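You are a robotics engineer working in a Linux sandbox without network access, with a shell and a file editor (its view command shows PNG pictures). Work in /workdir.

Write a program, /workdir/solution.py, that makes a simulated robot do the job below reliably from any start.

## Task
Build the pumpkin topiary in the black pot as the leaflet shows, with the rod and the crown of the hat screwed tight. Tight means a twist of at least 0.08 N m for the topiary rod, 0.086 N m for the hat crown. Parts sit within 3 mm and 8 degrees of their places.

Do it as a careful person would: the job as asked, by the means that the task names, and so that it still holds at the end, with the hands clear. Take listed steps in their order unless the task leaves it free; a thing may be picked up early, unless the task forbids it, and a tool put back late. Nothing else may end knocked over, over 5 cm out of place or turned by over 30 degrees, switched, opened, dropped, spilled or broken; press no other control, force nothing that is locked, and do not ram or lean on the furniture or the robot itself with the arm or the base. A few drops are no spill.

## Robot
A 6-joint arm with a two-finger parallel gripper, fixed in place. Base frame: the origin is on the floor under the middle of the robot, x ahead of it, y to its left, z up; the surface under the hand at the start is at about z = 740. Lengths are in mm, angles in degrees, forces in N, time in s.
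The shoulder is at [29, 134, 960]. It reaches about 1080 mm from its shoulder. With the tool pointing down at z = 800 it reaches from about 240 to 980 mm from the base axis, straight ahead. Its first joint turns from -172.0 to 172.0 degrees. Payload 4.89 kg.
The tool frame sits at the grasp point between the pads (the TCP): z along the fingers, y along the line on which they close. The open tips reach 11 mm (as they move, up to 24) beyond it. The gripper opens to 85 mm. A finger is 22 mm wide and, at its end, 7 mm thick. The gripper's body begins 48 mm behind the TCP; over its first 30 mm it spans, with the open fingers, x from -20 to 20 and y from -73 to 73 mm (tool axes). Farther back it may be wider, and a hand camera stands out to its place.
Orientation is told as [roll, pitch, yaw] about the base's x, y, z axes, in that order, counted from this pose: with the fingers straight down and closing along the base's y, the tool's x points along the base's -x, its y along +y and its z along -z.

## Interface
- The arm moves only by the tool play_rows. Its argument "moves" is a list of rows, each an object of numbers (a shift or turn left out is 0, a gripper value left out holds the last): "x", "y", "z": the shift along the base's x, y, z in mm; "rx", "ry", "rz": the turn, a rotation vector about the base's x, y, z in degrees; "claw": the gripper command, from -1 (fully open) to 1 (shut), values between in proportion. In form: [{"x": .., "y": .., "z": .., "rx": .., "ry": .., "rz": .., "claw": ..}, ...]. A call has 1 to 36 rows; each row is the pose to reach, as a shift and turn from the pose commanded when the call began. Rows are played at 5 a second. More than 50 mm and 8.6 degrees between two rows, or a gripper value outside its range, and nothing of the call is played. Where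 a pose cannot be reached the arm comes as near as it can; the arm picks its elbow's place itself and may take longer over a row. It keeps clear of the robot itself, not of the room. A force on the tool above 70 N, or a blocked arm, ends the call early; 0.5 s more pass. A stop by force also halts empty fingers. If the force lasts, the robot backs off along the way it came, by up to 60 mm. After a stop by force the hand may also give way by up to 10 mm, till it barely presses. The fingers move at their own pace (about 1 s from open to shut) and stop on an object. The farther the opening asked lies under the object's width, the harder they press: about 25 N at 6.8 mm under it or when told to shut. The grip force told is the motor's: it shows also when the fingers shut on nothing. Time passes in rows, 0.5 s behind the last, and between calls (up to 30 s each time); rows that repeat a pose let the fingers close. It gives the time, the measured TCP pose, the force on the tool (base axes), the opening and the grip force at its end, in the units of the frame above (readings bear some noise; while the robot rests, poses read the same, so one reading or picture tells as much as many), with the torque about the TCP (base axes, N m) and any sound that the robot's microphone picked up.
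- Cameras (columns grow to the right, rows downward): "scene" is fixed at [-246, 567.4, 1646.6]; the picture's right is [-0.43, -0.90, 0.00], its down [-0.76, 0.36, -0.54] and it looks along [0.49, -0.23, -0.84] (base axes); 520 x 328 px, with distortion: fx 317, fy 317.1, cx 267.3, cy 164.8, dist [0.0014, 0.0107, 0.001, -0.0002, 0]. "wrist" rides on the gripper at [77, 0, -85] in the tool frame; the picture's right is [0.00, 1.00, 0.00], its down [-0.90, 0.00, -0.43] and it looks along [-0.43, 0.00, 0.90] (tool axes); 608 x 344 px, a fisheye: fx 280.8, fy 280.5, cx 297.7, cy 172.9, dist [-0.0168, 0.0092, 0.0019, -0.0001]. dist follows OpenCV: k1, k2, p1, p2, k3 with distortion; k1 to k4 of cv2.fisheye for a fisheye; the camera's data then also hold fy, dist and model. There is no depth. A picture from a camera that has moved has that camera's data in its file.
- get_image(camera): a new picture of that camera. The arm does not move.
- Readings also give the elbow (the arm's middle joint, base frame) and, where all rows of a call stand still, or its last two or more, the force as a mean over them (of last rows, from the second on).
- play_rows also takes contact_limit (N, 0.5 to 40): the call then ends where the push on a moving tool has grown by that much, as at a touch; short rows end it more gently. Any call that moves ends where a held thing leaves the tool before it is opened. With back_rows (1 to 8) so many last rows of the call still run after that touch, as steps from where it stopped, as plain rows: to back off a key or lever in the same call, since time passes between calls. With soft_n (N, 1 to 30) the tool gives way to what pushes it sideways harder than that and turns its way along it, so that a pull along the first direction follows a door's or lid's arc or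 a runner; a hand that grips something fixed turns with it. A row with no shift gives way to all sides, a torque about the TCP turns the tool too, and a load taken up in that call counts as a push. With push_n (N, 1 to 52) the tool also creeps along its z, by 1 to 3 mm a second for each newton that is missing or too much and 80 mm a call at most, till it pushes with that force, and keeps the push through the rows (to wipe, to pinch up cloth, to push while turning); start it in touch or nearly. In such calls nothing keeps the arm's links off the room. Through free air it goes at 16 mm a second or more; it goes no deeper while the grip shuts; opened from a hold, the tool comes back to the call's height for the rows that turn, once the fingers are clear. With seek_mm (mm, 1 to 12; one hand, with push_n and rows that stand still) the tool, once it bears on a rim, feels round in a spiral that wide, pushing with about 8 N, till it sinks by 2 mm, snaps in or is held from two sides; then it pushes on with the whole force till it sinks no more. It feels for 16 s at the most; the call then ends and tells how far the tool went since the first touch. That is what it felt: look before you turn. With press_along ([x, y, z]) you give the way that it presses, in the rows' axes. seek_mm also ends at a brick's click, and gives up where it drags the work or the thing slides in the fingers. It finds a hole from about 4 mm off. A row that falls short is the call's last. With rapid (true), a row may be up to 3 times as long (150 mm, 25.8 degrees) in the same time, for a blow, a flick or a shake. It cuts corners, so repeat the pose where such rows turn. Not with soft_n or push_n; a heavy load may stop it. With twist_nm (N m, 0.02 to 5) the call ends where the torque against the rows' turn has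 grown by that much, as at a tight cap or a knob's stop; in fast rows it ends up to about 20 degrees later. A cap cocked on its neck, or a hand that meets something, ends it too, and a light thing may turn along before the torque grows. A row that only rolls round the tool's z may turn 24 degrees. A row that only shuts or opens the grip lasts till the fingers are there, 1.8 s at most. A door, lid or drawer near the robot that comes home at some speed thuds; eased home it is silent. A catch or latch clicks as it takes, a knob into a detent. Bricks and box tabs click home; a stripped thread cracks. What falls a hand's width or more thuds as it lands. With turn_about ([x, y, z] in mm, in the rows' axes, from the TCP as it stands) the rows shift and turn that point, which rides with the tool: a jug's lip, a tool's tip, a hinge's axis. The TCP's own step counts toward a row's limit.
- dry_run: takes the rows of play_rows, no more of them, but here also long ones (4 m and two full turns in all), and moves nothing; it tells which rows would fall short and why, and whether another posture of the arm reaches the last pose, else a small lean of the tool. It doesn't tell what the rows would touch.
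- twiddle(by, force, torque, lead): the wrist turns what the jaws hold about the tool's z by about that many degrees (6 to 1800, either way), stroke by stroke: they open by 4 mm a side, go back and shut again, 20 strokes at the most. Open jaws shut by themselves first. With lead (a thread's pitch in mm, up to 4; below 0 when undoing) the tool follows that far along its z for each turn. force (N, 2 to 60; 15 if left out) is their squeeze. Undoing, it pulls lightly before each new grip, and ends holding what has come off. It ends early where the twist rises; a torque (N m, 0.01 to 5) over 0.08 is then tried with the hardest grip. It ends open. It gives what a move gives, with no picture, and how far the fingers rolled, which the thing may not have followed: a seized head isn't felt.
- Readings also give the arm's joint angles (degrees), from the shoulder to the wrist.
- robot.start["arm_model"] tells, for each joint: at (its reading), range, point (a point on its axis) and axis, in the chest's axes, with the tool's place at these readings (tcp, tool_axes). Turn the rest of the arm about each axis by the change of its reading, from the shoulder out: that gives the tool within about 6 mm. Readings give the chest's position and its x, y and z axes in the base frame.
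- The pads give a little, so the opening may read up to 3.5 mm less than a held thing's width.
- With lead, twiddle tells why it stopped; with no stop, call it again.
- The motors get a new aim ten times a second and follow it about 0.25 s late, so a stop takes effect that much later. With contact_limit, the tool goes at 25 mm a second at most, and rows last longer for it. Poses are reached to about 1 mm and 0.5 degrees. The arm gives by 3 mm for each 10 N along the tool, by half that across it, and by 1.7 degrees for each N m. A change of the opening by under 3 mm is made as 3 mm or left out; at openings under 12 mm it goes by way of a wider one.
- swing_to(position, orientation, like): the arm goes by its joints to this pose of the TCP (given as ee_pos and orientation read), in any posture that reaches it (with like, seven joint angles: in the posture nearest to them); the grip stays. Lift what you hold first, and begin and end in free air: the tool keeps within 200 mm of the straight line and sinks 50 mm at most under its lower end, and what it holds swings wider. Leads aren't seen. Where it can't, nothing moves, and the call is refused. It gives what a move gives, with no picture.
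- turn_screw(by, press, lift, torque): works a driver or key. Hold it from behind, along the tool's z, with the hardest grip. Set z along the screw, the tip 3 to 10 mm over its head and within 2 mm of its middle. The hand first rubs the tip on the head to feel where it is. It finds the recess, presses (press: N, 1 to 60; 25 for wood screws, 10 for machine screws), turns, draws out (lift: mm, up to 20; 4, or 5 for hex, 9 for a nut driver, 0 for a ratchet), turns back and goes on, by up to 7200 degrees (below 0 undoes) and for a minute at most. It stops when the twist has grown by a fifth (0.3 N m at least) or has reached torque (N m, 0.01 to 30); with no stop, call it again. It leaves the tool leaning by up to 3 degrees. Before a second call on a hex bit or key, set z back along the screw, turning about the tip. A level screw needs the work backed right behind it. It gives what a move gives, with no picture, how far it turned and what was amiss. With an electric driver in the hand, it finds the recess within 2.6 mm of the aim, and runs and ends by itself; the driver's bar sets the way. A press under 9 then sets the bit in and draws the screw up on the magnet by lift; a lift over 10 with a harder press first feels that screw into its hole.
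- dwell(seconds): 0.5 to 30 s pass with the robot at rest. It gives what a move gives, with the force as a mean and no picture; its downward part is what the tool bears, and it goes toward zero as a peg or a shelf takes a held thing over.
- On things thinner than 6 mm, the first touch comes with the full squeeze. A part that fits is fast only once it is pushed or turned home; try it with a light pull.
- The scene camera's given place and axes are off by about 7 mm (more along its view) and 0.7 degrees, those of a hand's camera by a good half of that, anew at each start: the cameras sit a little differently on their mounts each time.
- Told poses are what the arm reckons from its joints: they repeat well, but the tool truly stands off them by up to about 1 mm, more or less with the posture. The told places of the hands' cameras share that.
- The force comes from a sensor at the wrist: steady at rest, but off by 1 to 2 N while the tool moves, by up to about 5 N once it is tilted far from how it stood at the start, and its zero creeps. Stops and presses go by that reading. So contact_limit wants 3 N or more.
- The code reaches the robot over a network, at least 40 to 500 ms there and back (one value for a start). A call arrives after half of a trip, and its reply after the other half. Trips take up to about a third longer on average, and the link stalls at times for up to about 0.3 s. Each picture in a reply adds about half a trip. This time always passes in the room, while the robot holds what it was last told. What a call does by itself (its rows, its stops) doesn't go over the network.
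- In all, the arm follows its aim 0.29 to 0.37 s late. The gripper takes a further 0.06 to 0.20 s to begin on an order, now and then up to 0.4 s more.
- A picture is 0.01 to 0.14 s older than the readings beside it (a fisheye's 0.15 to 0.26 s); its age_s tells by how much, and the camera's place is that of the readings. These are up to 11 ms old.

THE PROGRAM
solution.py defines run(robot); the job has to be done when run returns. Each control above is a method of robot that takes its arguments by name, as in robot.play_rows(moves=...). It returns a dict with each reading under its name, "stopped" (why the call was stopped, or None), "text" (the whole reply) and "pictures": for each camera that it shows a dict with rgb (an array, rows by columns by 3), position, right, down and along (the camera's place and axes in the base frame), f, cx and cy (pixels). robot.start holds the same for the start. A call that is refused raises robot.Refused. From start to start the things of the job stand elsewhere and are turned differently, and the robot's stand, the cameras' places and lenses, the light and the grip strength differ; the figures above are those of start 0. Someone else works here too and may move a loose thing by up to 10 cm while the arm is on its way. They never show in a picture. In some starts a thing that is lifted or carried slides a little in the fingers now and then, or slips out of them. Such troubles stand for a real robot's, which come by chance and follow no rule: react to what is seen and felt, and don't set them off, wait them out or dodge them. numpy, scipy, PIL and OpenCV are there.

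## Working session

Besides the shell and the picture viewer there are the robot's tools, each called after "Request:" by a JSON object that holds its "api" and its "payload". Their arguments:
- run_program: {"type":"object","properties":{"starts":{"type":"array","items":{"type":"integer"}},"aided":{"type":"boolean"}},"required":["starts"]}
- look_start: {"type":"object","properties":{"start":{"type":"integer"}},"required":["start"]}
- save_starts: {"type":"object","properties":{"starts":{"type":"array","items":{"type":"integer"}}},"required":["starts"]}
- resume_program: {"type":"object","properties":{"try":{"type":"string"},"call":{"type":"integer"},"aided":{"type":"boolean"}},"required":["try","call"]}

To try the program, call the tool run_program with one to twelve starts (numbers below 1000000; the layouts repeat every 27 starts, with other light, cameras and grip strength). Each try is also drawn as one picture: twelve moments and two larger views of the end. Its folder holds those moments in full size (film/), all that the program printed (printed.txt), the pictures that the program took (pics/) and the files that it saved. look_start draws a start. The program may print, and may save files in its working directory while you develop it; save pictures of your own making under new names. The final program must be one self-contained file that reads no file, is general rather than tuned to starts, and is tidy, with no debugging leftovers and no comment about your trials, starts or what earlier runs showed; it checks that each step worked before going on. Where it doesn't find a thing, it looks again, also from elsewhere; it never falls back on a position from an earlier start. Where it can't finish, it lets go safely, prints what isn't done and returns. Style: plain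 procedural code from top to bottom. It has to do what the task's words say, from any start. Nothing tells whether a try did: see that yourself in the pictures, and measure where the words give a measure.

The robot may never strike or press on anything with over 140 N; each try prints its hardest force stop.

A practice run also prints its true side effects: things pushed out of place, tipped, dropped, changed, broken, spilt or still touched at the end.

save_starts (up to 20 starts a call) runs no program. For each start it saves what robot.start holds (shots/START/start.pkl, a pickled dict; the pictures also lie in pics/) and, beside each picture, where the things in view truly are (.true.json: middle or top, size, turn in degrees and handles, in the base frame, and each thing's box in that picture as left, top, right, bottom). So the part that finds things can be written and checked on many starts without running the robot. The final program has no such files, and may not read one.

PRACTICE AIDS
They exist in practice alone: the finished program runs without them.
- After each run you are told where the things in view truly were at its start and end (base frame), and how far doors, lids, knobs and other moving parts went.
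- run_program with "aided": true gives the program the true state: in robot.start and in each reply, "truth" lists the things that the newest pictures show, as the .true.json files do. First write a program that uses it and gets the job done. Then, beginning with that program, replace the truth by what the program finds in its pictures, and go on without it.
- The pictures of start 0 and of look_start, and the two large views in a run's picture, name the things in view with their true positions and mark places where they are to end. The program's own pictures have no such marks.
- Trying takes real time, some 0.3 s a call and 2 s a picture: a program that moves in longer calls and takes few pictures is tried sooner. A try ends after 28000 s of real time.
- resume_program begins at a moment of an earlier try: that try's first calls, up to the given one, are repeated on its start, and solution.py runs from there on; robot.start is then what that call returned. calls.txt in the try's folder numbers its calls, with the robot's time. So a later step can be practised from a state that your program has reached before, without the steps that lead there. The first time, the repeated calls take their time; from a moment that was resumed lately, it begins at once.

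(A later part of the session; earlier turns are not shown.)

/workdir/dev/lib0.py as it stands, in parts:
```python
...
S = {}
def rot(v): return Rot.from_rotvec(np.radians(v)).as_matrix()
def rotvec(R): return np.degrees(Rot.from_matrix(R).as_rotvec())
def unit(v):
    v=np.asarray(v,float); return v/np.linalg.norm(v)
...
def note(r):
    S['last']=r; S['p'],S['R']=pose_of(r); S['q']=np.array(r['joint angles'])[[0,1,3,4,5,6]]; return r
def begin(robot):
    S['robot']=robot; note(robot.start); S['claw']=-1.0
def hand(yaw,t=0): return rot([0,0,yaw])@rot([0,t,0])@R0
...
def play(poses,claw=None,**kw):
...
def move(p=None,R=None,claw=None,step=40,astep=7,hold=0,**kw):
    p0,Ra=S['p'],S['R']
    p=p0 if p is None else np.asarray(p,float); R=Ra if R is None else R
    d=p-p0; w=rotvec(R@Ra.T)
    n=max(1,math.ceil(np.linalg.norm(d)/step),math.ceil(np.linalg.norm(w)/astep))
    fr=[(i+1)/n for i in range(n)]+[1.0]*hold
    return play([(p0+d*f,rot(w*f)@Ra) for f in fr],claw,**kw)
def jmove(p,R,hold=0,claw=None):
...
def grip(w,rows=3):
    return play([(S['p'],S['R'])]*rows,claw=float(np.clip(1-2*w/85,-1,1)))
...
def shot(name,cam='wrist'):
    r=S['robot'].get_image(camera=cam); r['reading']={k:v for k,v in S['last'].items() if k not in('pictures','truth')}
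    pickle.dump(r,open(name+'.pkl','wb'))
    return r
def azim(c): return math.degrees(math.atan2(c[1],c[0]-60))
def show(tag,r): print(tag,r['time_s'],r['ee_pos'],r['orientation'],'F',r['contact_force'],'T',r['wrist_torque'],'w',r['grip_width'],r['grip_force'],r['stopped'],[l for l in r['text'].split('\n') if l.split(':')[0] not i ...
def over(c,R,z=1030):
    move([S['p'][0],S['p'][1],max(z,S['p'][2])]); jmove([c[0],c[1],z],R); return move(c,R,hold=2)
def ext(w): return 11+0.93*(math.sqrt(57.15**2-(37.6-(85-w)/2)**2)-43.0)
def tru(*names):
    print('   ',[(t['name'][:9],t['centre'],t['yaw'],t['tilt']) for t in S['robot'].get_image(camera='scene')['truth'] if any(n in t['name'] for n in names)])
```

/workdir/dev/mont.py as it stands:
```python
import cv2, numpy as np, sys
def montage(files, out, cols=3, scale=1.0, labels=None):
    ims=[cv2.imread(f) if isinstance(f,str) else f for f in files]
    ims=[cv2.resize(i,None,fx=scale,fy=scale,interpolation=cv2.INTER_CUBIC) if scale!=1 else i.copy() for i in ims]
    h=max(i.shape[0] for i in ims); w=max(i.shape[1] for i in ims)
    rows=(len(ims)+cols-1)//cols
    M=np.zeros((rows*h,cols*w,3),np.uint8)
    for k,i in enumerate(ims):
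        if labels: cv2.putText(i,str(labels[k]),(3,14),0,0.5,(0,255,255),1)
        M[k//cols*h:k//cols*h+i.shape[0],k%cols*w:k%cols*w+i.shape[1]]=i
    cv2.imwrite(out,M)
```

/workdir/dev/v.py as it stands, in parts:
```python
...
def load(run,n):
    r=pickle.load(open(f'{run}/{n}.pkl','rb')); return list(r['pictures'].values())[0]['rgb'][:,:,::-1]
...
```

Request:
{"api": "run_program", "payload": {"starts": [0,8], "aided": true}}

```text
start 0: the program ran to its end; ended at 69 s after 39 calls; force stops 2, the hardest at 70 N; side effects: none; picture: runs/009_start0/film.png
truly, at the start (base frame, mm): topiary pot middle [356.0, 412.0, 780.0], turned -150.0 degrees; leaf collar middle [244.0, 654.0, 753.0], turned -70.0 degrees; large bored pumpkin middle [13.0, 546.0, 775.0], turned -150.0 degrees; spacer bead middle [19.0, 633.0, 749.0], turned -40.0 degrees; medium bored pumpkin middle [177.0, 520.0, 772.0], turned 122.0 degrees; spacer bead middle [191.0, 407.0, 749.0], turned -22.0 degrees; small bored pumpkin middle [493.0, 200.0, 783.0], turned -45.0 degrees; hat brim middle [156.0, 718.0, 754.0], turned -144.0 degrees; candy corn pick middle [582.0, 65.0, 751.0], turned -66.0 degrees; candy corn pick middle [358.0, 49.0, 751.0], turned -29.0 degrees; topiary rod middle [617.0, 190.0, 841.0], turned -45.0 degrees; hat crown middle [433.0, 139.0, 795.0], turned -45.0 degrees; topiary fittings board middle [525.0, 167.0, 753.0], turned -45.0 degrees
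truly, at the end (base frame, mm): topiary pot middle [356.0, 412.0, 780.0], turned -150.0 degrees; leaf collar middle [244.0, 654.0, 753.0], turned -70.0 degrees; large bored pumpkin middle [11.0, 548.0, 775.0], turned -150.0 degrees; spacer bead middle [19.0, 633.0, 749.0], turned -40.0 degrees; medium bored pumpkin middle [177.0, 520.0, 772.0], turned 122.0 degrees; spacer bead middle [191.0, 407.0, 749.0], turned -22.0 degrees; small bored pumpkin middle [493.0, 200.0, 783.0], turned -45.0 degrees; hat brim middle [156.0, 718.0, 754.0], turned -144.0 degrees; candy corn pick middle [582.0, 65.0, 751.0], turned -66.0 degrees; topiary rod middle [617.0, 190.0, 841.0], turned -45.0 degrees; hat crown middle [433.0, 139.0, 795.0], turned -45.0 degrees; topiary parts board middle [141.0, 552.0, 746.0], turned -45.0 degrees; topiary leaflet middle [536.0, 617.0, 873.0], turned -48.0 degrees
[{'name': 'large bored pumpkin', 'centre': [13.0, 546.0, 775.0], 'size': [60.0, 60.0, 46.0], 'yaw': -150.0, 'tilt': 0, 'foot_top_z': [752.0, 798.0]}]
!! stopped in row 6: the force on the tool passed its limit at 70 N (the readings are from after the stop); the commanded pose is now the measured one ['stopped in row 6: the force on the tool passed its limit at 70 N (the readings are from after the stop); the commanded pose is now the measured one']
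[{'name': 'spacer bead', 'centre': [19.0, 633.0, 749.0], 'size': [27.0, 27.0, 18.0], 'yaw': -40.0, 'tilt': 0, 'foot_top_z': [740.0, 758.0]}]
[{'name': 'spacer bead', 'centre': [191.0, 407.0, 749.0], 'size': [27.0, 27.0, 18.0], 'yaw': -22.0, 'tilt': 180, 'foot_top_z': [740.0, 758.0]}]
!! stopped in row 4: the force on the tool passed its limit at 70 N (the readings are from after the stop); the commanded pose is now the measured one ['stopped in row 4: the force on the tool passed its limit at 70 N (the readings are from after the stop); the commanded pose is now the measured one']
[{'name': 'medium bored pumpkin', 'centre': [177.0, 520.0, 772.0], 'size': [52.0, 52.0, 40.0], 'yaw': 122.0, 'tilt': 0, 'foot_top_z': [752.0, 792.0]}]

start 8: the program ran to its end; ended at 38 s after 19 calls; force stops 0; side effects: none; picture: runs/009_start8/film.png
truly, at the start (base frame, mm): topiary pot middle [363.0, 326.0, 780.0], turned 93.0 degrees; leaf collar middle [288.0, 754.0, 745.0], turned 110.0 degrees; large bored pumpkin middle [-31.0, 451.0, 763.0], turned 82.0 degrees; spacer bead middle [57.0, 590.0, 761.0], turned -34.0 degrees; medium bored pumpkin middle [81.0, 409.0, 766.0], turned 99.0 degrees; spacer bead middle [173.0, 491.0, 761.0], turned -93.0 degrees; small bored pumpkin middle [501.0, 221.0, 783.0], turned -47.0 degrees; hat brim middle [241.0, 612.0, 757.0], turned -56.0 degrees; candy corn pick middle [648.0, 60.0, 751.0], turned -131.0 degrees; candy corn pick middle [511.0, 93.0, 776.0], turned -47.0 degrees; topiary rod middle [625.0, 206.0, 841.0], turned -47.0 degrees; hat crown middle [439.0, 163.0, 795.0], turned -47.0 degrees; topiary fittings board middle [532.0, 187.0, 753.0], turned -47.0 degrees; topiary leaflet middle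 [560.0, 582.0, 873.0], turned -46.0 degrees
truly, at the end (base frame, mm): topiary pot middle [363.0, 326.0, 780.0], turned 93.0 degrees; leaf collar middle [288.0, 754.0, 745.0], turned 110.0 degrees; large bored pumpkin middle [-31.0, 451.0, 763.0], turned 82.0 degrees; spacer bead middle [57.0, 590.0, 761.0], turned -34.0 degrees; medium bored pumpkin middle [81.0, 409.0, 766.0], turned 99.0 degrees; spacer bead middle [173.0, 491.0, 761.0], turned -93.0 degrees; small bored pumpkin middle [501.0, 221.0, 783.0], turned -47.0 degrees; hat brim middle [241.0, 612.0, 757.0], turned -56.0 degrees; candy corn pick middle [648.0, 60.0, 751.0], turned -131.0 degrees; candy corn pick middle [511.0, 93.0, 776.0], turned -47.0 degrees; topiary rod middle [625.0, 206.0, 841.0], turned -47.0 degrees; hat crown middle [439.0, 163.0, 795.0], turned -47.0 degrees; topiary parts board middle [166.0, 571.0, 746.0], turned -44.0 degrees; topiary leaflet middle [560.0, 582.0, 873.0], turned -46.0 degrees
[{'name': 'large bored pumpkin', 'centre': [-31.0, 451.0, 763.0], 'size': [60.0, 60.0, 46.0], 'yaw': 82.0, 'tilt': 180, 'foot_top_z': [740.0, 786.0]}]
[{'name': 'spacer bead', 'centre': [173.0, 491.0, 761.0], 'size': [27.0, 27.0, 18.0], 'yaw': -93.0, 'tilt': 0, 'foot_top_z': [752.0, 770.0]}]
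```

```bash
cd /workdir; python3 - <<'E'
import sys,pickle; sys.path.insert(0,'dev')
from lib0 import *
from mont import montage
def proj(P,X):
    d=X-P['position']; x,y,z=d@P['right'],d@P['down'],d@P['along']; r=np.hypot(x,y)+1e-9; t=np.arctan2(r,z); k=P['dist']
    td=t*(1+k[0]*t**2+k[1]*t**4+k[2]*t**6+k[3]*t**8)
    return P['cx']+P['f']*td*x/r,P['cy']+P['fy']*td*y/r
ims=[];lab=[]
for view in ('top','side'):
  for run,n,c,h,sz in (('0','large',(13,546,775),46,40),('8','large',(-31,451,763),46,40),('0','bead',(19,633,749),18,20),('0','beadf',(191,407,749),18,20),('0','med',(177,520,772),40,40)):
    r=pickle.load(open(f'runs/009_start{run}/{n}_{view}.pkl','rb')); P=r['pictures']['wrist']; c=np.array(c,float)
    if view=='top': c[2]+=h/2
    a=unit(c-P['position']); ex=P['right']; ey=np.cross(a,ex)*(1 if view=='top' else -1)
    g=np.linspace(-sz,sz,360); X=c+g[None,:,None]*ex+g[:,None,None]*ey
    u,v=proj(P,X); im=cv2.remap(P['rgb'][:,:,::-1],u.astype('f4'),v.astype('f4'),cv2.INTER_CUBIC); ims.append(((im/255.)**.6*255).astype('u1')); lab.append(run+n)
montage(ims,'dev/m1.png',5,1,lab)
E
```

```text
(no output)
```

View /workdir/dev/m1.png

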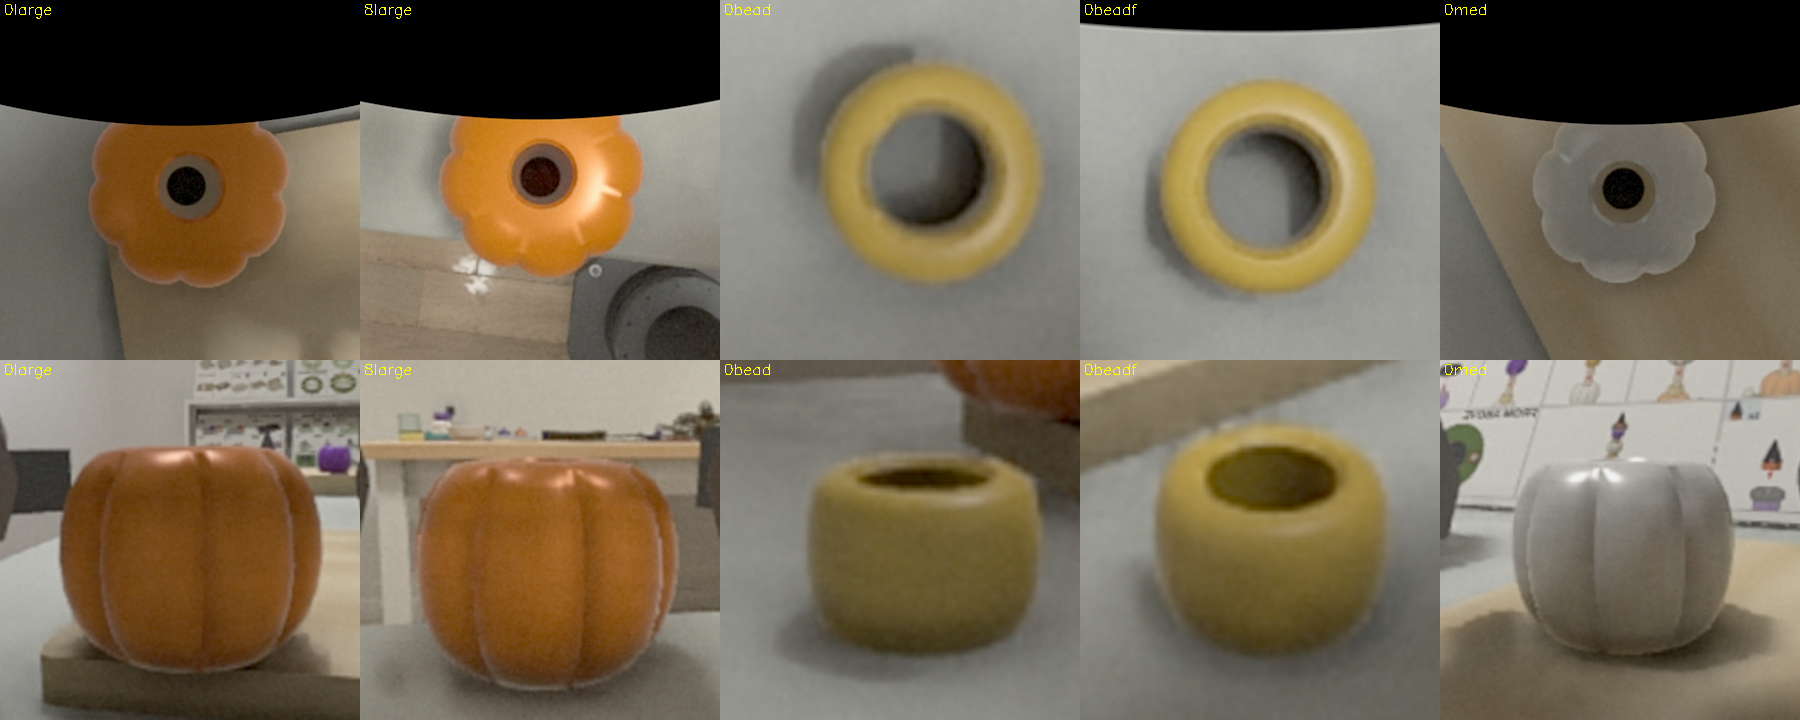

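```bash
cd /workdir; sed -i "s/print('!!',r\['stopped'\],\[l for l in r\['text'\].split('\\\\n') if 'row' in l\]); return r/(None if 'changed by' in str(r['stopped']) else print('!!',[l[:130] for l in r['text'].split('\\\\n') if 'row' in l])); return r/" dev/lib0.py; grep -n '!!' dev/lib0.py; cat dev/lib0.py > solution.py; cat >> solution.py <<'E'
def st(r): return 'z%.1f F%s T%s %s'%(r['ee_pos'][2],r['contact_force'],r['wrist_torque'],'STOP' if r['stopped'] else '')
def truth(n):
    return [t for t in S['robot'].get_image(camera='scene')['truth'] if n in t['name']]
def thread(name,c,d,h,gz,yaw,seat,offs,t=-38,pyaw=46.8+90):
    c=np.array(c,float); R=hand(yaw,t)
    low=ext(d)*math.cos(math.radians(t))+11*abs(math.sin(math.radians(t)))
    zt=c[2]-h/2+gz+low
    u=R[:,2]; s=min((zt-c[2])/-u[2],ext(d)-3)
    corner=ext(d)*u+11*R[:,0]*(1 if R[2,0]<0 else -1)
    if h<12 and t: p=np.r_[(c-corner)[:2]-unit(u[:2])*2,zt]
    else: p=np.r_[(c-s*u)[:2],zt]
    grip(min(85,d+18)); over(p+[0,0,50],R,1060); move(p,step=15,hold=2); r=grip(0,6)
    rel=S['R'].T@(c-S['p']); print(name,r['grip_width'],rel.round(1))
    move(p+[0,0,40],step=10); move([p[0],p[1],1060])
    R=hand(pyaw,t); top=np.array([363,326,1005+h/2+4.])-R@rel
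    jmove([top[0],top[1],1070],R)
    for off in offs:
        p=top+rot([0,0,pyaw])@np.array([off[0],off[1],0]); move(p,R,step=15,hold=2); move(p,R,hold=1)
        r=move(p-[0,0,30],step=3,contact_limit=4)
        print('  ',off,'in %.1f'%(p[2]-4-S['p'][2]),st(r))
        if off is not offs[-1]: move(np.r_[S['p'][:2],p[2]],step=6)
    r=move(np.r_[S['p'][:2],seat+h/2-(R@rel)[2]-3],step=5,contact_limit=5); print('  seat %.1f'%(S['p'][2]+(R@rel)[2]-h/2),st(r)); tru(name,'pot')
    grip(d+10); move(S['p']-(unit(np.r_[R[:2,2],0])*45 if t else 0)+[0,0,20],step=10)
def run(robot):
    begin(robot)
    move(S['p']+[0,0,60])
    O=[(1.5,0),(-1.5,0),(0,1.5),(0,-1.5),(2.5,0),(-2.5,0),(0,2.5),(3.5,0),(0,0)]
    thread('collar',(288,754,745),56,10,1.0,110,820,O)
    thread('large',(-31,451,763),60,46,12,200,830,O)
    thread('bead',(173,491,761),27,18,1.5,150,876,O)
    thread('small',(501,221,783),44,34,8,120,894,[(0,0)])
    thread('brim',(241,612,757),57,9,1,120,928,O,t=0)
    # crown
    c=np.array([439,163,766.]); R=hand(azim(c),0); p=c+[0,0,1.5+ext(32)]
    grip(50); over(p,R,1060); show('crown',grip(0,6)); shot('crown_held'); move(p+[0,0,30],step=10); move([p[0],p[1],1080])
    t=np.array([363,326,1005+1.5+ext(32)+4]); jmove([363,326,1080],hand(46)); move(t,hold=2); shot('crown_top')
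    r=move(t-[0,0,15],step=2,contact_limit=4); print('in',t[2]-4-S['p'][2],st(r)); tru('crown')
    for i in range(4):
        r=note(robot.twiddle(by=1800,force=25,torque=0.12,lead=1.25)); show('tw',r); print(r['fingers rolled']); tru('crown','rod','pot')
        if r['stopped']: break
    shot('crown_done')
    move(S['p']+[0,0,70],claw=-1)
E
```

```text
57:            (None if 'changed by' in str(r['stopped']) else print('!!',[l[:130] for l in r['text'].split('\n') if 'row' in l])); return r
```

Request:
{"api": "resume_program", "payload": {"try": "runs/006_start8", "call": 68, "aided": true}}

```text
start 8: the program ran to its end; ended at 864 s after 231 calls; force stops 0; side effects: none; picture: runs/010_start8/film.png
truly, at the start (base frame, mm): topiary pot middle [363.0, 326.0, 780.0], turned 93.0 degrees; leaf collar middle [288.0, 754.0, 745.0], turned 110.0 degrees; large bored pumpkin middle [-31.0, 451.0, 763.0], turned 82.0 degrees; spacer bead middle [57.0, 590.0, 761.0], turned -34.0 degrees; medium bored pumpkin middle [81.0, 409.0, 766.0], turned 99.0 degrees; spacer bead middle [173.0, 491.0, 761.0], turned -93.0 degrees; small bored pumpkin middle [501.0, 221.0, 783.0], turned -47.0 degrees; hat brim middle [241.0, 612.0, 757.0], turned -56.0 degrees; candy corn pick middle [648.0, 60.0, 751.0], turned -131.0 degrees; candy corn pick middle [511.0, 93.0, 776.0], turned -47.0 degrees; topiary rod middle [625.0, 206.0, 841.0], turned -47.0 degrees; hat crown middle [439.0, 163.0, 795.0], turned -47.0 degrees; topiary fittings board middle [532.0, 187.0, 753.0], turned -47.0 degrees; topiary leaflet middle [560.0, 582.0, 873.0], turned -46.0 degrees
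truly, at the end (base frame, mm): topiary pot middle [363.0, 326.0, 780.0], turned 90.0 degrees; leaf collar middle [362.0, 326.0, 825.0], turned 137.0 degrees; large bored pumpkin middle [362.0, 326.0, 853.0], turned 18.0 degrees; spacer bead middle [57.0, 590.0, 761.0], turned -34.0 degrees; medium bored pumpkin middle [81.0, 409.0, 766.0], turned 99.0 degrees; spacer bead middle [363.0, 326.0, 885.0], turned -101.0 degrees; small bored pumpkin middle [362.0, 326.0, 911.0], turned -31.0 degrees; hat brim middle [362.0, 327.0, 932.0], turned -41.0 degrees; candy corn pick middle [648.0, 60.0, 751.0], turned -131.0 degrees; candy corn pick middle [511.0, 93.0, 776.0], turned -47.0 degrees; topiary rod middle [363.0, 326.0, 908.0], turned -81.0 degrees; hat crown middle [363.0, 326.0, 1024.0], turned 157.0 degrees; topiary fittings board middle [532.0, 187.0, 753.0], turned -47.0 degrees; topiary leaflet middle [560.0, 582.0, 873.0], turned -46.0 degrees
0.02] STOP
   (2.5, 0) in 16.0 z1015.8 F[0.0, -0.5, 1.6] T[-0.06, -0.12, -0.03] STOP
   (-2.5, 0) in 13.0 z1018.8 F[0.8, -0.3, 1.6] T[-0.09, -0.03, 0.02] STOP
   (0, 2.5) in 15.2 z1016.6 F[1.3, -0.1, 2.5] T[-0.06, -0.03, -0.01] STOP
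   (3.5, 0) in 14.9 z1016.9 F[0.3, -0.6, 1.6] T[-0.07, -0.07, -0.02] STOP
   (0, 0) in 26.2 z1005.6 F[0.8, -0.1, 2.0] T[-0.1, -0.03, 0.05] 
  seat 875.3 z902.1 F[0.9, -0.5, 1.7] T[-0.09, -0.02, 0.04] STOP
    [('topiary p', [363.0, 326.0, 780.0], 90.0, 0), ('spacer be', [57.0, 590.0, 761.0], -34.0, 0), ('spacer be', [363.0, 326.0, 885.0], -102.0, 3)]
small 43.3 [-0. -0. 19.]
   (0, 0) in 26.2 z1010.7 F[0.2, -0.9, 2.4] T[-0.09, -0.14, -0.05] 
  seat 894.4 z926.3 F[1.1, -0.4, 2.8] T[-0.11, -0.02, 0.02] STOP
    [('topiary p', [363.0, 326.0, 780.0], 90.0, 0), ('small bor', [363.0, 326.0, 911.0], -31.0, 0)]
brim 56.7 [-0.1  0.4 15.6]
   (1.5, 0) in 14.5 z1010.6 F[0.3, -1.4, 1.0] T[0.17, 0.01, -0.01] STOP
   (-1.5, 0) in 14.7 z1010.4 F[0.2, -2.1, 0.9] T[0.3, 0.01, 0.01] STOP
   (0, 1.5) in 15.1 z1010.0 F[-0.1, -0.9, 0.2] T[0.12, -0.03, -0.01] STOP
   (0, -1.5) in 13.9 z1011.2 F[0.0, -1.8, 1.5] T[0.23, 0.03, 0.0] STOP
   (2.5, 0) in 14.2 z1010.9 F[0.8, -2.2, 1.1] T[0.28, 0.06, 0.01] STOP
   (-2.5, 0) in 13.9 z1011.2 F[0.9, -1.4, 0.9] T[0.19, 0.12, 0.01] STOP
   (0, 2.5) in 14.2 z1010.9 F[0.7, -1.7, 1.4] T[0.26, 0.05, 0.01] STOP
   (3.5, 0) in 12.2 z1012.9 F[1.0, -1.4, 0.8] T[0.19, 0.12, 0.01] STOP
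   (0, 0) in 15.2 z1009.9 F[-0.3, -2.3, 1.2] T[0.25, -0.03, -0.01] STOP
  seat 989.6 z1009.7 F[-0.3, -1.9, -0.1] T[0.26, -0.07, 0.01] STOP
    [('topiary p', [363.0, 326.0, 780.0], 90.0, 0), ('hat brim', [363.0, 326.0, 993.0], -39.0, 2)]
crown 729.1 [438.9, 162.7, 790.6] [-0.1, -0.2, 23.0] F [0.0, -1.6, 0.7] T [0.22, -0.04, 0.0] w 31.9 26.7 None []
in 2.147366842313886 z1027.5 F[0.6, -3.2, 0.7] T[0.29, 0.07, 0.01] STOP
    [('hat crown', [363.0, 327.0, 1032.0], -24.0, 0)]
tw 810.6 [363.4, 325.7, 1026.0] [0.3, 0.2, -124.6] F [0.2, -1.2, 0.2] T [0.18, 0.02, -0.03] w 47.7 0.0 None []
1070.0
    [('topiary p', [363.0, 326.0, 780.0], 90.0, 0), ('topiary r', [363.0, 326.0, 908.0], -76.0, 0), ('hat crown', [363.0, 326.0, 1026.0], -21.0, 0)]
tw 861.1 [363.4, 325.8, 1024.8] [0.7, 0.0, -65.4] F [0.5, -1.0, 0.2] T [0.13, 0.06, -0.02] w 47.2 0.1 the twist at the wrist rose to the torque asked for []
486.0
    [('topiary p', [363.0, 326.0, 780.0], 90.0, 0), ('topiary r', [363.0, 326.0, 908.0], -81.0, 0), ('hat crown', [363.0, 326.0, 1024.0], 157.0, 0)]
```

```bash
cd /workdir; head -32 runs/010_start8/printed.txt | cut -c1-150
```

```text
collar 56.1 [ 7.7  0.  18.1]
   (1.5, 0) in 14.6 z1014.4 F[0.7, -0.3, 1.3] T[-0.08, -0.03, 0.02] STOP
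   (-1.5, 0) in 15.2 z1013.8 F[0.7, 0.1, 1.8] T[-0.19, -0.04, 0.04] STOP
   (0, 1.5) in 15.0 z1014.0 F[1.3, 0.1, 2.1] T[-0.14, -0.05, 0.04] STOP
   (0, -1.5) in 14.8 z1014.2 F[0.5, -0.3, 1.7] T[-0.18, -0.06, 0.04] STOP
   (2.5, 0) in 14.4 z1014.6 F[0.6, -0.5, 1.5] T[-0.07, -0.03, 0.02] STOP
   (-2.5, 0) in 14.9 z1014.1 F[0.5, 0.2, 1.7] T[-0.17, -0.06, 0.06] STOP
   (0, 2.5) in 13.6 z1015.4 F[1.4, 0.3, 1.6] T[-0.11, -0.02, 0.04] STOP
   (3.5, 0) in 12.8 z1016.2 F[0.9, -0.3, 1.6] T[-0.11, 0.01, 0.05] STOP
   (0, 0) in 16.2 z1012.8 F[0.7, -0.1, 1.2] T[-0.11, -0.01, 0.01] STOP
  seat 819.8 z843.8 F[0.6, 0.3, 2.7] T[-0.15, -0.05, 0.05] STOP
    [('topiary p', [363.0, 326.0, 780.0], 90.0, 0), ('leaf coll', [362.0, 326.0, 825.0], 137.0, 0)]
large 59.6 [ 0.8  0.6 13.5]
   (1.5, 0) in 15.1 z1024.0 F[1.0, -1.3, 1.5] T[-0.07, 0.0, 0.0] STOP
   (-1.5, 0) in 14.8 z1024.3 F[0.8, -0.4, 1.3] T[-0.08, 0.02, 0.03] STOP
   (0, 1.5) in 26.1 z1013.0 F[0.8, 0.3, 1.7] T[-0.17, -0.06, 0.08] 
   (0, -1.5) in 14.2 z1024.9 F[0.1, -0.4, 2.8] T[-0.13, -0.12, 0.01] STOP
   (2.5, 0) in 14.3 z1024.8 F[0.6, -0.4, 2.1] T[-0.12, -0.09, 0.03] STOP
   (-2.5, 0) in 13.9 z1025.2 F[0.0, -0.7, 2.1] T[-0.08, -0.08, -0.05] STOP
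   (0, 2.5) in 15.4 z1023.7 F[1.3, -0.1, 2.5] T[-0.07, -0.1, -0.02] STOP
   (3.5, 0) in 13.7 z1025.4 F[0.4, 0.0, 2.2] T[-0.19, -0.1, 0.04] STOP
   (0, 0) in 25.7 z1013.4 F[0.8, -0.3, 2.5] T[-0.17, -0.08, 0.07] 
  seat 830.0 z864.1 F[0.4, -0.3, 3.0] T[-0.18, -0.15, 0.01] STOP
    [('topiary p', [363.0, 326.0, 780.0], 90.0, 0), ('large bor', [363.0, 326.0, 853.0], 18.0, 180)]
bead 26.9 [ 1.   0.4 21.7]
   (1.5, 0) in 25.3 z1006.5 F[1.8, -1.8, 3.1] T[-0.11, -0.17, -0.03] 
   (-1.5, 0) in 15.5 z1016.3 F[0.3, -0.8, 1.8] T[-0.05, -0.09, -0.03] STOP
   (0, 1.5) in 15.2 z1016.6 F[0.5, -0.4, 1.3] T[-0.05, -0.03, 0.0] STOP
   (0, -1.5) in 15.6 z1016.2 F[0.5, -0.4, 1.8] T[-0.11, -0.06, 0.02] STOP
   (2.5, 0) in 16.0 z1015.8 F[0.0, -0.5, 1.6] T[-0.06, -0.12, -0.03] STOP
   (-2.5, 0) in 13.0 z1018.8 F[0.8, -0.3, 1.6] T[-0.09, -0.03, 0.02] STOP
   (0, 2.5) in 15.2 z1016.6 F[1.3, -0.1, 2.5] T[-0.06, -0.03, -0.01] STOP
```

```bash
cd /workdir; cat dev/lib0.py > solution.py; cat >> solution.py <<'E'
def st(r): return 'z%.1f F%s T%s %s'%(r['ee_pos'][2],r['contact_force'],r['wrist_torque'],str(r['stopped'])[:60] if r['stopped'] else '')
def run(robot):
    begin(robot)
    c=np.array([511,93,766.]); R=hand(azim(c),0); p=c+[0,0,2+ext(23)]
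    grip(40); over(p,R,1000); print(st(grip(0,6)),S['last']['grip_width']); shot('pick_held')
    for i in range(3): print('lift',st(move(S['p']+[0,0,4],step=2,hold=2)))
    move(p+[0,0,30],step=10); move([p[0],p[1],1000])
    t=np.array([365.5,279.1,820+22+ext(23)+3]); R=hand(40); jmove([t[0],t[1],1000],R); move(t,hold=2); shot('pick_top')
    for off in [(x,0) for x in (-3,-2,-1.5,-1,0,1,1.5,2,3)]+[(0,x) for x in (-3,-2,-1.5,-1,1,1.5,2,3)]+[(0,0)]:
        q=t+[off[0],off[1],0]; move(q,R,hold=1); move(q,R,hold=1); a=S['p']-t
        r=move(q-[0,0,11],step=2,contact_limit=3); print(a[:2].round(1),'in %.1f'%(t[2]-3-S['p'][2]),end='; ')
        if off!=(0,0): move(np.r_[S['p'][:2],t[2]],step=6)
    print()
    for i in range(6):
        r=move(S['p']-[0,0,2.5],step=2,hold=2); print('in %.1f'%(t[2]-3-S['p'][2]),r['contact_force'])
        if r['contact_force'][2]>10: break
    grip(40); tru('candy'); move(S['p']+[0,0,60])
    # rod
    c=np.array([625,206,910.]); R=hand(azim(c),0)
    grip(40); over(c,R); grip(0,6); move(c+[0,0,40],step=8); move(c+[0,0,150])
    t=np.array([363,326,820+166+4.]); R=hand(azim(t)+135,0)
    jmove([t[0],t[1],1060],R)
    for off in [(4,0),(3,0),(2,0),(1,0),(0,0)]:
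        q=t+[off[0],off[1],0]; move(q,R,hold=1); move(q,R,hold=1)
        r=move(q-[0,0,12],step=2,contact_limit=4); print(off,'in %.1f'%(t[2]-4-S['p'][2]),st(r))
        r=play([(S['p'],S['R'])]*6,push_n=6); print('  push %.1f'%(t[2]-4-S['p'][2]),st(r))
        for k in range(2):
            r=play([(S['p'],rot([0,0,-15*i])@S['R']) for i in range(1,11)],push_n=6); print('  turn %.1f'%(t[2]-4-S['p'][2]),st(r),r['ee_pos'])
        z=S['p'][2]; r=move(S['p']+[0,0,8],step=1.5,contact_limit=10); print('  pull %.1f'%(S['p'][2]-z),st(r)); tru('rod','pot')
        if r['stopped']: break
        move(S['p']+[0,0,5]); jmove(q+[0,0,5],R)
E
```

```text
(no output)
```

Request:
{"api": "run_program", "payload": {"starts": [8], "aided": true}}

```text
start 8: the program ran to its end; ended at 213 s after 122 calls; force stops 0; side effects: topiary rod is still touched; picture: runs/011_start8/film.png
truly, at the start (base frame, mm): topiary pot middle [363.0, 326.0, 780.0], turned 93.0 degrees; leaf collar middle [288.0, 754.0, 745.0], turned 110.0 degrees; large bored pumpkin middle [-31.0, 451.0, 763.0], turned 82.0 degrees; spacer bead middle [57.0, 590.0, 761.0], turned -34.0 degrees; medium bored pumpkin middle [81.0, 409.0, 766.0], turned 99.0 degrees; spacer bead middle [173.0, 491.0, 761.0], turned -93.0 degrees; small bored pumpkin middle [501.0, 221.0, 783.0], turned -47.0 degrees; hat brim middle [241.0, 612.0, 757.0], turned -56.0 degrees; candy corn pick middle [648.0, 60.0, 751.0], turned -131.0 degrees; candy corn pick middle [511.0, 93.0, 776.0], turned -47.0 degrees; topiary rod middle [625.0, 206.0, 841.0], turned -47.0 degrees; hat crown middle [439.0, 163.0, 795.0], turned -47.0 degrees; topiary fittings board middle [532.0, 187.0, 753.0], turned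 -47.0 degrees; topiary leaflet middle [560.0, 582.0, 873.0], turned -46.0 degrees
truly, at the end (base frame, mm): topiary pot middle [364.0, 326.0, 780.0], turned 92.0 degrees; leaf collar middle [288.0, 754.0, 745.0], turned 110.0 degrees; large bored pumpkin middle [-31.0, 451.0, 763.0], turned 82.0 degrees; spacer bead middle [57.0, 590.0, 761.0], turned -34.0 degrees; medium bored pumpkin middle [81.0, 409.0, 766.0], turned 99.0 degrees; spacer bead middle [173.0, 491.0, 761.0], turned -93.0 degrees; small bored pumpkin middle [501.0, 221.0, 783.0], turned -47.0 degrees; hat brim middle [241.0, 612.0, 757.0], turned -56.0 degrees; candy corn pick middle [648.0, 60.0, 751.0], turned -131.0 degrees; candy corn pick middle [366.0, 279.0, 830.0], turned -19.0 degrees; topiary rod middle [365.0, 326.0, 915.0], turned 176.0 degrees; hat crown middle [439.0, 163.0, 795.0], turned -47.0 degrees; topiary fittings board middle [532.0, 187.0, 753.0], turned -47.0 degrees; topiary leaflet middle [560.0, 582.0, 873.0], turned -46.0 degrees; topiary parts board middle [166.0, 571.0, 746.0], turned -44.0 degrees
z791.3 F[0.3, 0.0, 0.4] T[0.0, 0.05, 0.0]  22.9
lift z795.4 F[0.4, 0.0, -0.4] T[0.0, 0.04, 0.01] 
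lift z799.7 F[0.4, -0.1, -0.1] T[0.0, 0.04, 0.0] 
lift z803.4 F[0.4, -0.3, -0.6] T[0.03, 0.03, -0.01] 
[-3.  0.] in 0.5; [-1.8  0.5] in 1.1; [-0.9 -0.7] in 1.4; [-1.   0.1] in 2.2; [-1.1 -0.7] in 7.5; [1.7 0.6] in 3.5; [2.3 0.1] in 1.5; [ 1.6 -0.9] in 2.4; [3.7 0.3] in 0.5; [ 0.1 -3.7] in 0.3; [-0.3 -2.3] in 0.4; [ 0.5 -1.8] in 1.8; [ 0.2 -1.8] in 2.3; [0.4 1.2] in 3.5; [-0.4  1. ] in 3.0; [0.4 2.9] in 1.4; [-0.2  2.8] in 0.5; [ 0.3 -0.3] in 7.0; 
in 9.8 [2.9, 1.3, 1.5]
in 13.0 [0.6, -0.6, 0.4]
in 14.8 [0.1, -0.6, 0.9]
in 17.9 [0.0, -0.7, 0.7]
in 19.9 [0.2, -0.2, 1.1]
in 20.3 [-1.1, -1.3, 6.5]
    [('candy cor', [648.0, 60.0, 751.0], -131.0, 104), ('candy cor', [365.0, 279.0, 830.0], -18.0, 0)]
(4, 0) in -0.1 z986.1 F[0.2, -0.4, 0.4] T[0.05, 0.01, -0.02] stopped in row 4: the force on the tool changed by as much a
  push 0.0 z986.0 F[0.2, -0.8, 5.4] T[0.06, 0.13, -0.02] 
  turn -0.2 z986.2 F[-0.2, 0.0, 5.6] T[0.12, -0.03, 0.02]  [368.0, 326.6, 986.2]
  turn -0.2 z986.2 F[-0.1, -0.2, 5.5] T[0.04, 0.1, 0.0]  [368.0, 326.6, 986.2]
  pull 5.8 z992.0 F[0.1, -0.2, -0.3] T[0.04, 0.01, -0.01] 
    [('topiary p', [363.0, 326.0, 780.0], 93.0, 0), ('topiary r', [367.0, 326.0, 923.0], 175.0, 0)]
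(3, 0) in 1.1 z984.9 F[-1.4, -0.3, 0.6] T[0.05, 0.07, 0.01] stopped in row 5: the force on the tool changed by as much a
  push 1.1 z984.9 F[-2.6, -0.6, 5.3] T[0.05, 0.13, -0.03] 
  turn 1.6 z984.4 F[-2.7, -1.2, 5.4] T[0.07, 0.2, 0.02]  [365.3, 325.8, 984.4]
  turn 2.2 z983.8 F[-2.6, -0.3, 5.4] T[0.05, 0.13, 0.0]  [365.6, 326.0, 983.8]
  pull 0.0 z983.8 F[-1.2, 0.5, -1.5] T[0.0, 0.04, 0.01] stopped in row 6: the force on the tool changed by as much a
    [('topiary p', [364.0, 326.0, 780.0], 92.0, 0), ('topiary r', [365.0, 326.0, 915.0], 176.0, 0)]
```

```bash
cd /workdir; head -14 runs/011_start8/printed.txt | cut -c1-450
```

```text
z791.3 F[0.3, 0.0, 0.4] T[0.0, 0.05, 0.0]  22.9
lift z795.4 F[0.4, 0.0, -0.4] T[0.0, 0.04, 0.01] 
lift z799.7 F[0.4, -0.1, -0.1] T[0.0, 0.04, 0.0] 
lift z803.4 F[0.4, -0.3, -0.6] T[0.03, 0.03, -0.01] 
[-3.  0.] in 0.5; [-1.8  0.5] in 1.1; [-0.9 -0.7] in 1.4; [-1.   0.1] in 2.2; [-1.1 -0.7] in 7.5; [1.7 0.6] in 3.5; [2.3 0.1] in 1.5; [ 1.6 -0.9] in 2.4; [3.7 0.3] in 0.5; [ 0.1 -3.7] in 0.3; [-0.3 -2.3] in 0.4; [ 0.5 -1.8] in 1.8; [ 0.2 -1.8] in 2.3; [0.4 1.2] in 3.5; [-0.4  1. ] in 3.0; [0.4 2.9] in 1.4; [-0.2  2.8] in 0.5; [ 0.3 -0.3] in 7.0; 
in 9.8 [2.9, 1.3, 1.5]
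in 13.0 [0.6, -0.6, 0.4]
in 14.8 [0.1, -0.6, 0.9]
in 17.9 [0.0, -0.7, 0.7]
in 19.9 [0.2, -0.2, 1.1]
in 20.3 [-1.1, -1.3, 6.5]
    [('candy cor', [648.0, 60.0, 751.0], -131.0, 104), ('candy cor', [365.0, 279.0, 830.0], -18.0, 0)]
(4, 0) in -0.1 z986.1 F[0.2, -0.4, 0.4] T[0.05, 0.01, -0.02] stopped in row 4: the force on the tool changed by as much a
  push 0.0 z986.0 F[0.2, -0.8, 5.4] T[0.06, 0.13, -0.02] 
```

```bash
cd /workdir; cat dev/lib0.py > solution.py; cat >> solution.py <<'E'
def raw(d,n=1,hold=1,**kw):
    rows=[dict(x=d[0]*f,y=d[1]*f,z=d[2]*f,claw=S['claw']) for f in [(i+1)/n for i in range(n)]+[1]*hold]
    return note(S['robot'].play_rows(moves=rows,**kw))
def run(robot):
    begin(robot)
    move(S['p']+[0,0,60],hold=2)
    for name,seq in (('zero',[(0,0,0)]*4),('x+',[(.3,0,0)]*8),('x-',[(-.3,0,0)]*8),('z',[(0,0,-2)]*5+[(0,0,2)]*5),('big',[(0,0,-20),(0,0,20)]*3+[(0,0,0)]*2)):
        cmd=S['p'].copy(); print(name,end=': ')
        for d in seq:
            cmd+=d; raw(d); print((S['p']-cmd).round(1),end='')
        print()
    for name,c,d,h,gz,yaw,seat in (('collar',(288,754,745),56,10,1.0,110,820),('large',(-31,451,763),60,46,12,200,830)):
        t=-38; c=np.array(c,float); R=hand(yaw,t)
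        low=ext(d)*math.cos(math.radians(t))+11*abs(math.sin(math.radians(t)))
        zt=c[2]-h/2+gz+low
        u=R[:,2]; s=min((zt-c[2])/-u[2],ext(d)-3)
        corner=ext(d)*u+11*R[:,0]*(1 if R[2,0]<0 else -1)
        p=np.r_[(c-corner)[:2]-unit(u[:2])*2,zt] if h<12 else np.r_[(c-s*u)[:2],zt]
        grip(min(85,d+18)); over(p+[0,0,50],R,1060); move(p,step=15,hold=2); r=grip(0,6)
        rel=S['R'].T@(c-S['p']); move(p+[0,0,40],step=10); move([p[0],p[1],1060])
        R=hand(136,t); top=np.array([363,326,1005+h/2+4.])-R@rel
        jmove([top[0],top[1],1070],R)
        for off in [(2,0),(0,-2),(-3,0),(0,3.5)]:
            move(top+[off[0],off[1],0],R,step=15,hold=2); F0=np.array(raw((0,0,0),hold=3)['mean force']); print(name,off)
            for k in range(6):
                r=raw((0,0,top[2]-32-S['p'][2]),n=8,hold=0,contact_limit=3)
                if not r['stopped']: print('   through',(S['p']-top).round(1)); break
                a=(S['p']-top).round(1); r=raw((0,0,-1.5),hold=3); F=np.array(r['mean force'])-F0
                print('  ',a,(S['p']-top).round(1),F.round(1))
                l=np.linalg.norm(F[:2]); raw(np.r_[F[:2]/l*0.8,2.0])
            move(np.r_[S['p'][:2],top[2]],step=6)
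        move(top,R,hold=2); move(top-[0,0,30],step=3,contact_limit=8); move(np.r_[S['p'][:2],seat+h/2-(R@rel)[2]-3],step=5,contact_limit=5)
        grip(d+10); move(S['p']-unit(np.r_[R[:2,2],0])*45+[0,0,20],step=10)
E
```

```text
(no output)
```

Request:
{"api": "resume_program", "payload": {"try": "runs/006_start8", "call": 68, "aided": true}}

```text
start 8: the program ran to its end; ended at 610 s after 180 calls; force stops 0; side effects: none; picture: runs/012_start8/film.png
truly, at the start (base frame, mm): topiary pot middle [363.0, 326.0, 780.0], turned 93.0 degrees; leaf collar middle [288.0, 754.0, 745.0], turned 110.0 degrees; large bored pumpkin middle [-31.0, 451.0, 763.0], turned 82.0 degrees; spacer bead middle [57.0, 590.0, 761.0], turned -34.0 degrees; medium bored pumpkin middle [81.0, 409.0, 766.0], turned 99.0 degrees; spacer bead middle [173.0, 491.0, 761.0], turned -93.0 degrees; small bored pumpkin middle [501.0, 221.0, 783.0], turned -47.0 degrees; hat brim middle [241.0, 612.0, 757.0], turned -56.0 degrees; candy corn pick middle [648.0, 60.0, 751.0], turned -131.0 degrees; candy corn pick middle [511.0, 93.0, 776.0], turned -47.0 degrees; topiary rod middle [625.0, 206.0, 841.0], turned -47.0 degrees; hat crown middle [439.0, 163.0, 795.0], turned -47.0 degrees; topiary fittings board middle [532.0, 187.0, 753.0], turned -47.0 degrees; topiary leaflet middle [560.0, 582.0, 873.0], turned -46.0 degrees
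truly, at the end (base frame, mm): topiary pot middle [363.0, 326.0, 780.0], turned 90.0 degrees; leaf collar middle [363.0, 325.0, 825.0], turned 137.0 degrees; large bored pumpkin middle [363.0, 326.0, 853.0], turned 17.0 degrees; spacer bead middle [57.0, 590.0, 761.0], turned -34.0 degrees; medium bored pumpkin middle [81.0, 409.0, 766.0], turned 99.0 degrees; spacer bead middle [173.0, 491.0, 761.0], turned -93.0 degrees; small bored pumpkin middle [501.0, 221.0, 783.0], turned -47.0 degrees; hat brim middle [241.0, 612.0, 757.0], turned -56.0 degrees; candy corn pick middle [511.0, 93.0, 776.0], turned -47.0 degrees; topiary rod middle [363.0, 326.0, 908.0], turned -76.0 degrees; hat crown middle [439.0, 163.0, 795.0], turned -47.0 degrees; topiary fittings board middle [532.0, 187.0, 753.0], turned -47.0 degrees; topiary leaflet middle [560.0, 582.0, 873.0], turned -46.0 degrees; topiary parts board middle [166.0, 571.0, 746.0], turned -44.0 degrees
o: [ 0.   0.  -0.1][ 0.   0.  -0.1][ 0.   0.  -0.1][ 0.   0.  -0.1]
x+: [-0.3  0.   0. ][ 0.3 -0.4  0.1][-0.  -0.4  0.1][-0.3 -0.4  0.1][-0.6 -0.4  0.1][ 0.6 -0.1  0. ][ 0.3 -0.1  0. ][-0.  -0.1  0. ]
x-: [0.3 0.  0. ][0.6 0.  0. ][0.9 0.  0. ][-0.3 -0.5  0. ][ 0.  -0.5  0. ][ 0.3 -0.5  0. ][ 0.6 -0.5  0. ][0.  0.2 0.1]
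z: [ 0.  -0.2  0.2][ 0.1 -0.1  0.1][-0.1 -0.2  0. ][ 0.2  0.  -0.2][-0.1 -0.2  0. ][-0.1 -0.3  0.2][ 0.1 -0.1  0.1][ 0.1 -0.1  0.1][ 0.1 -0.2  0. ][ 0.  -0.2  0.1]
big: [-0.2 -0.2  0.5][0.  0.  0.1][0. 0. 0.][-0.1 -0.1  0.2][0.1 0.  0.2][-0.2 -0.8  0.5][-0.1 -0.8  0.3][-0.1 -0.8  0.4]
collar (2, 0)
   [  1.6  -0.3 -19.2] [  1.5  -0.4 -19.5] [-0.3 -0.2  2.9]
   [  1.5  -0.5 -19.4] [  1.5  -0.5 -20.6] [-0.6 -0.   2.2]
   through [  0.   -0.7 -31.9]
collar (0, -2)
   [  0.4  -1.5 -19.6] [  0.   -1.6 -21.2] [0.  0.2 1.1]
   through [  0.5  -1.  -31.9]
collar (-3, 0)
   [ -2.7   0.6 -17.8] [ -2.7   0.5 -18.4] [-0.   0.2  0.5]
   [ -2.    0.3 -19.1] [ -2.1   0.4 -19.2] [ 1.2 -0.9  2.5]
   [ -1.7   0.4 -19.3] [ -1.5   0.4 -19.8] [ 1.3 -0.4  2.7]
   [ -0.9   0.5 -20.1] [ -0.8   0.2 -21.1] [ 0.3  0.1 -0.2]
   [ -0.2  -0.3 -30.4] [ -0.6   0.  -30.9] [ 1.8 -1.   0.8]
   through [  0.5  -0.3 -32.5]
collar (0, 3.5)
   [  0.1   3.5 -17.6] [  0.1   3.2 -18.1] [-0.9 -0.7  3.4]
   [ -0.7   2.9 -17.9] [ -0.6   2.7 -18.2] [-0.7 -0.6  3.8]
   [ -1.1   2.7 -17.9] [ -0.9   2.4 -18.2] [-0.2 -0.2  3.7]
   [ -2.2   2.2 -18.5] [ -2.   2. -19.] [-0.4 -0.   2.7]
   [ -2.6   2.3 -18.4] [ -2.4   2.  -18.8] [-0.4  0.1  3.1]
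   [ -2.8   2.3 -18.3] [ -3.    2.4 -18.4] [ 1.  -0.7  3.3]
large (2, 0)
   [  1.2   0.1 -17.8] [  1.5  -0.1 -19. ] [-0.3  0.  -0.2]
   [  1.5  -0.2 -19.2] [  1.5  -0.4 -19.5] [-0.8 -0.5  2.7]
   through [  0.   -0.7 -31.4]
large (0, -2)
   [  0.2  -1.6 -19.3] [  0.3  -1.8 -20.1] [-0.5  0.1  1.4]
   [ -0.1  -1.1 -20. ] [ -0.5  -1.8 -20.8] [1.2 1.3 0.6]
   through [  0.   -0.8 -32. ]
large (-3, 0)
   [ -2.7  -0.5 -17. ] [ -2.4  -0.6 -17.5] [0.9 0.3 3.1]
   [ -1.7   0.1 -18.3] [ -1.3  -0.  -18.6] [ 0.9 -0.5  2.3]
   [ -1.   -0.1 -19.2] [ -0.9  -0.4 -20.2] [0.9 0.2 1.2]
   through [ -0.3  -0.4 -31.9]
large (0, 3.5)
   [ 0.3  3.7 -4.7] [ 0.4  3.6 -6.4] [ 0.  -0.2  0.4]
   [  0.2   2.4 -17.6] [  0.2   2.2 -18. ] [0.5 0.  2.8]
   [  0.8   2.7 -17. ] [  0.9   2.5 -17.4] [0.6 0.2 2.6]
   [  1.6   3.2 -16.5] [  1.7   3.2 -16.6] [0.  0.5 3.2]
   [  1.9   3.5 -16.5] [  1.9   3.4 -16.6] [-0.4  0.4  3.2]
   [  1.6   3.8 -16.6] [  1.7   3.9 -16.7] [-0.5 -1.3  5.1]
```

```bash
cd /workdir; head -16 runs/012_start8/printed.txt | cut -c1-250
```

```text
zero: [ 0.   0.  -0.1][ 0.   0.  -0.1][ 0.   0.  -0.1][ 0.   0.  -0.1]
x+: [-0.3  0.   0. ][ 0.3 -0.4  0.1][-0.  -0.4  0.1][-0.3 -0.4  0.1][-0.6 -0.4  0.1][ 0.6 -0.1  0. ][ 0.3 -0.1  0. ][-0.  -0.1  0. ]
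x-: [0.3 0.  0. ][0.6 0.  0. ][0.9 0.  0. ][-0.3 -0.5  0. ][ 0.  -0.5  0. ][ 0.3 -0.5  0. ][ 0.6 -0.5  0. ][0.  0.2 0.1]
z: [ 0.  -0.2  0.2][ 0.1 -0.1  0.1][-0.1 -0.2  0. ][ 0.2  0.  -0.2][-0.1 -0.2  0. ][-0.1 -0.3  0.2][ 0.1 -0.1  0.1][ 0.1 -0.1  0.1][ 0.1 -0.2  0. ][ 0.  -0.2  0.1]
big: [-0.2 -0.2  0.5][0.  0.  0.1][0. 0. 0.][-0.1 -0.1  0.2][0.1 0.  0.2][-0.2 -0.8  0.5][-0.1 -0.8  0.3][-0.1 -0.8  0.4]
collar (2, 0)
   [  1.6  -0.3 -19.2] [  1.5  -0.4 -19.5] [-0.3 -0.2  2.9]
   [  1.5  -0.5 -19.4] [  1.5  -0.5 -20.6] [-0.6 -0.   2.2]
   through [  0.   -0.7 -31.9]
collar (0, -2)
   [  0.4  -1.5 -19.6] [  0.   -1.6 -21.2] [0.  0.2 1.1]
   through [  0.5  -1.  -31.9]
collar (-3, 0)
   [ -2.7   0.6 -17.8] [ -2.7   0.5 -18.4] [-0.   0.2  0.5]
   [ -2.    0.3 -19.1] [ -2.1   0.4 -19.2] [ 1.2 -0.9  2.5]
   [ -1.7   0.4 -19.3] [ -1.5   0.4 -19.8] [ 1.3 -0.4  2.7]
```

```bash
cd /workdir; cat dev/lib0.py > solution.py; cat >> solution.py <<'E'
def run(robot):
    begin(robot)
    T=robot.start['truth']; pot=[t for t in T if 'pot' in t['name']][0]['centre']; az=azim(pot)
    views=[robot.start]
    move([S['p'][0],S['p'][1],1100])
    for d in (-50,-25,0,25,50):
        a=math.radians(az+d); R=hand(az+d,15)
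        jmove([60+610*math.cos(a),610*math.sin(a),1100],R,hold=2); r=robot.get_image(camera='wrist'); r['reading']={k:v for k,v in S['last'].items() if k not in('pictures','truth')}; views.append(r)
    pickle.dump(views,open('survey.pkl','wb'))
    if round(robot.start['ee_pos'][0]) in (425,390):
      out=[]
      for z in (1000,1100):
        for az in range(10,121,10):
            a=math.radians(az)
            poses=[(np.array([60+620*math.cos(b),620*math.sin(b),1100.]),hand(math.degrees(b))) for b in np.linspace(math.radians(azim(S['p'])),a,4)]
            poses+=[(np.array([60+r*math.cos(a),r*math.sin(a),z]),hand(az)) for r in range(560,249,-10)]
            rows=[dict(zip(('x','y','z','rx','ry','rz'),map(float,np.r_[p-S['p'],rotvec(R@S['R'].T)]))) for p,R in poses]
            out.append((z,az,poses,robot.dry_run(moves=rows)))
      pickle.dump(out,open('dry.pkl','wb'))
E
```

```text
(no output)
```

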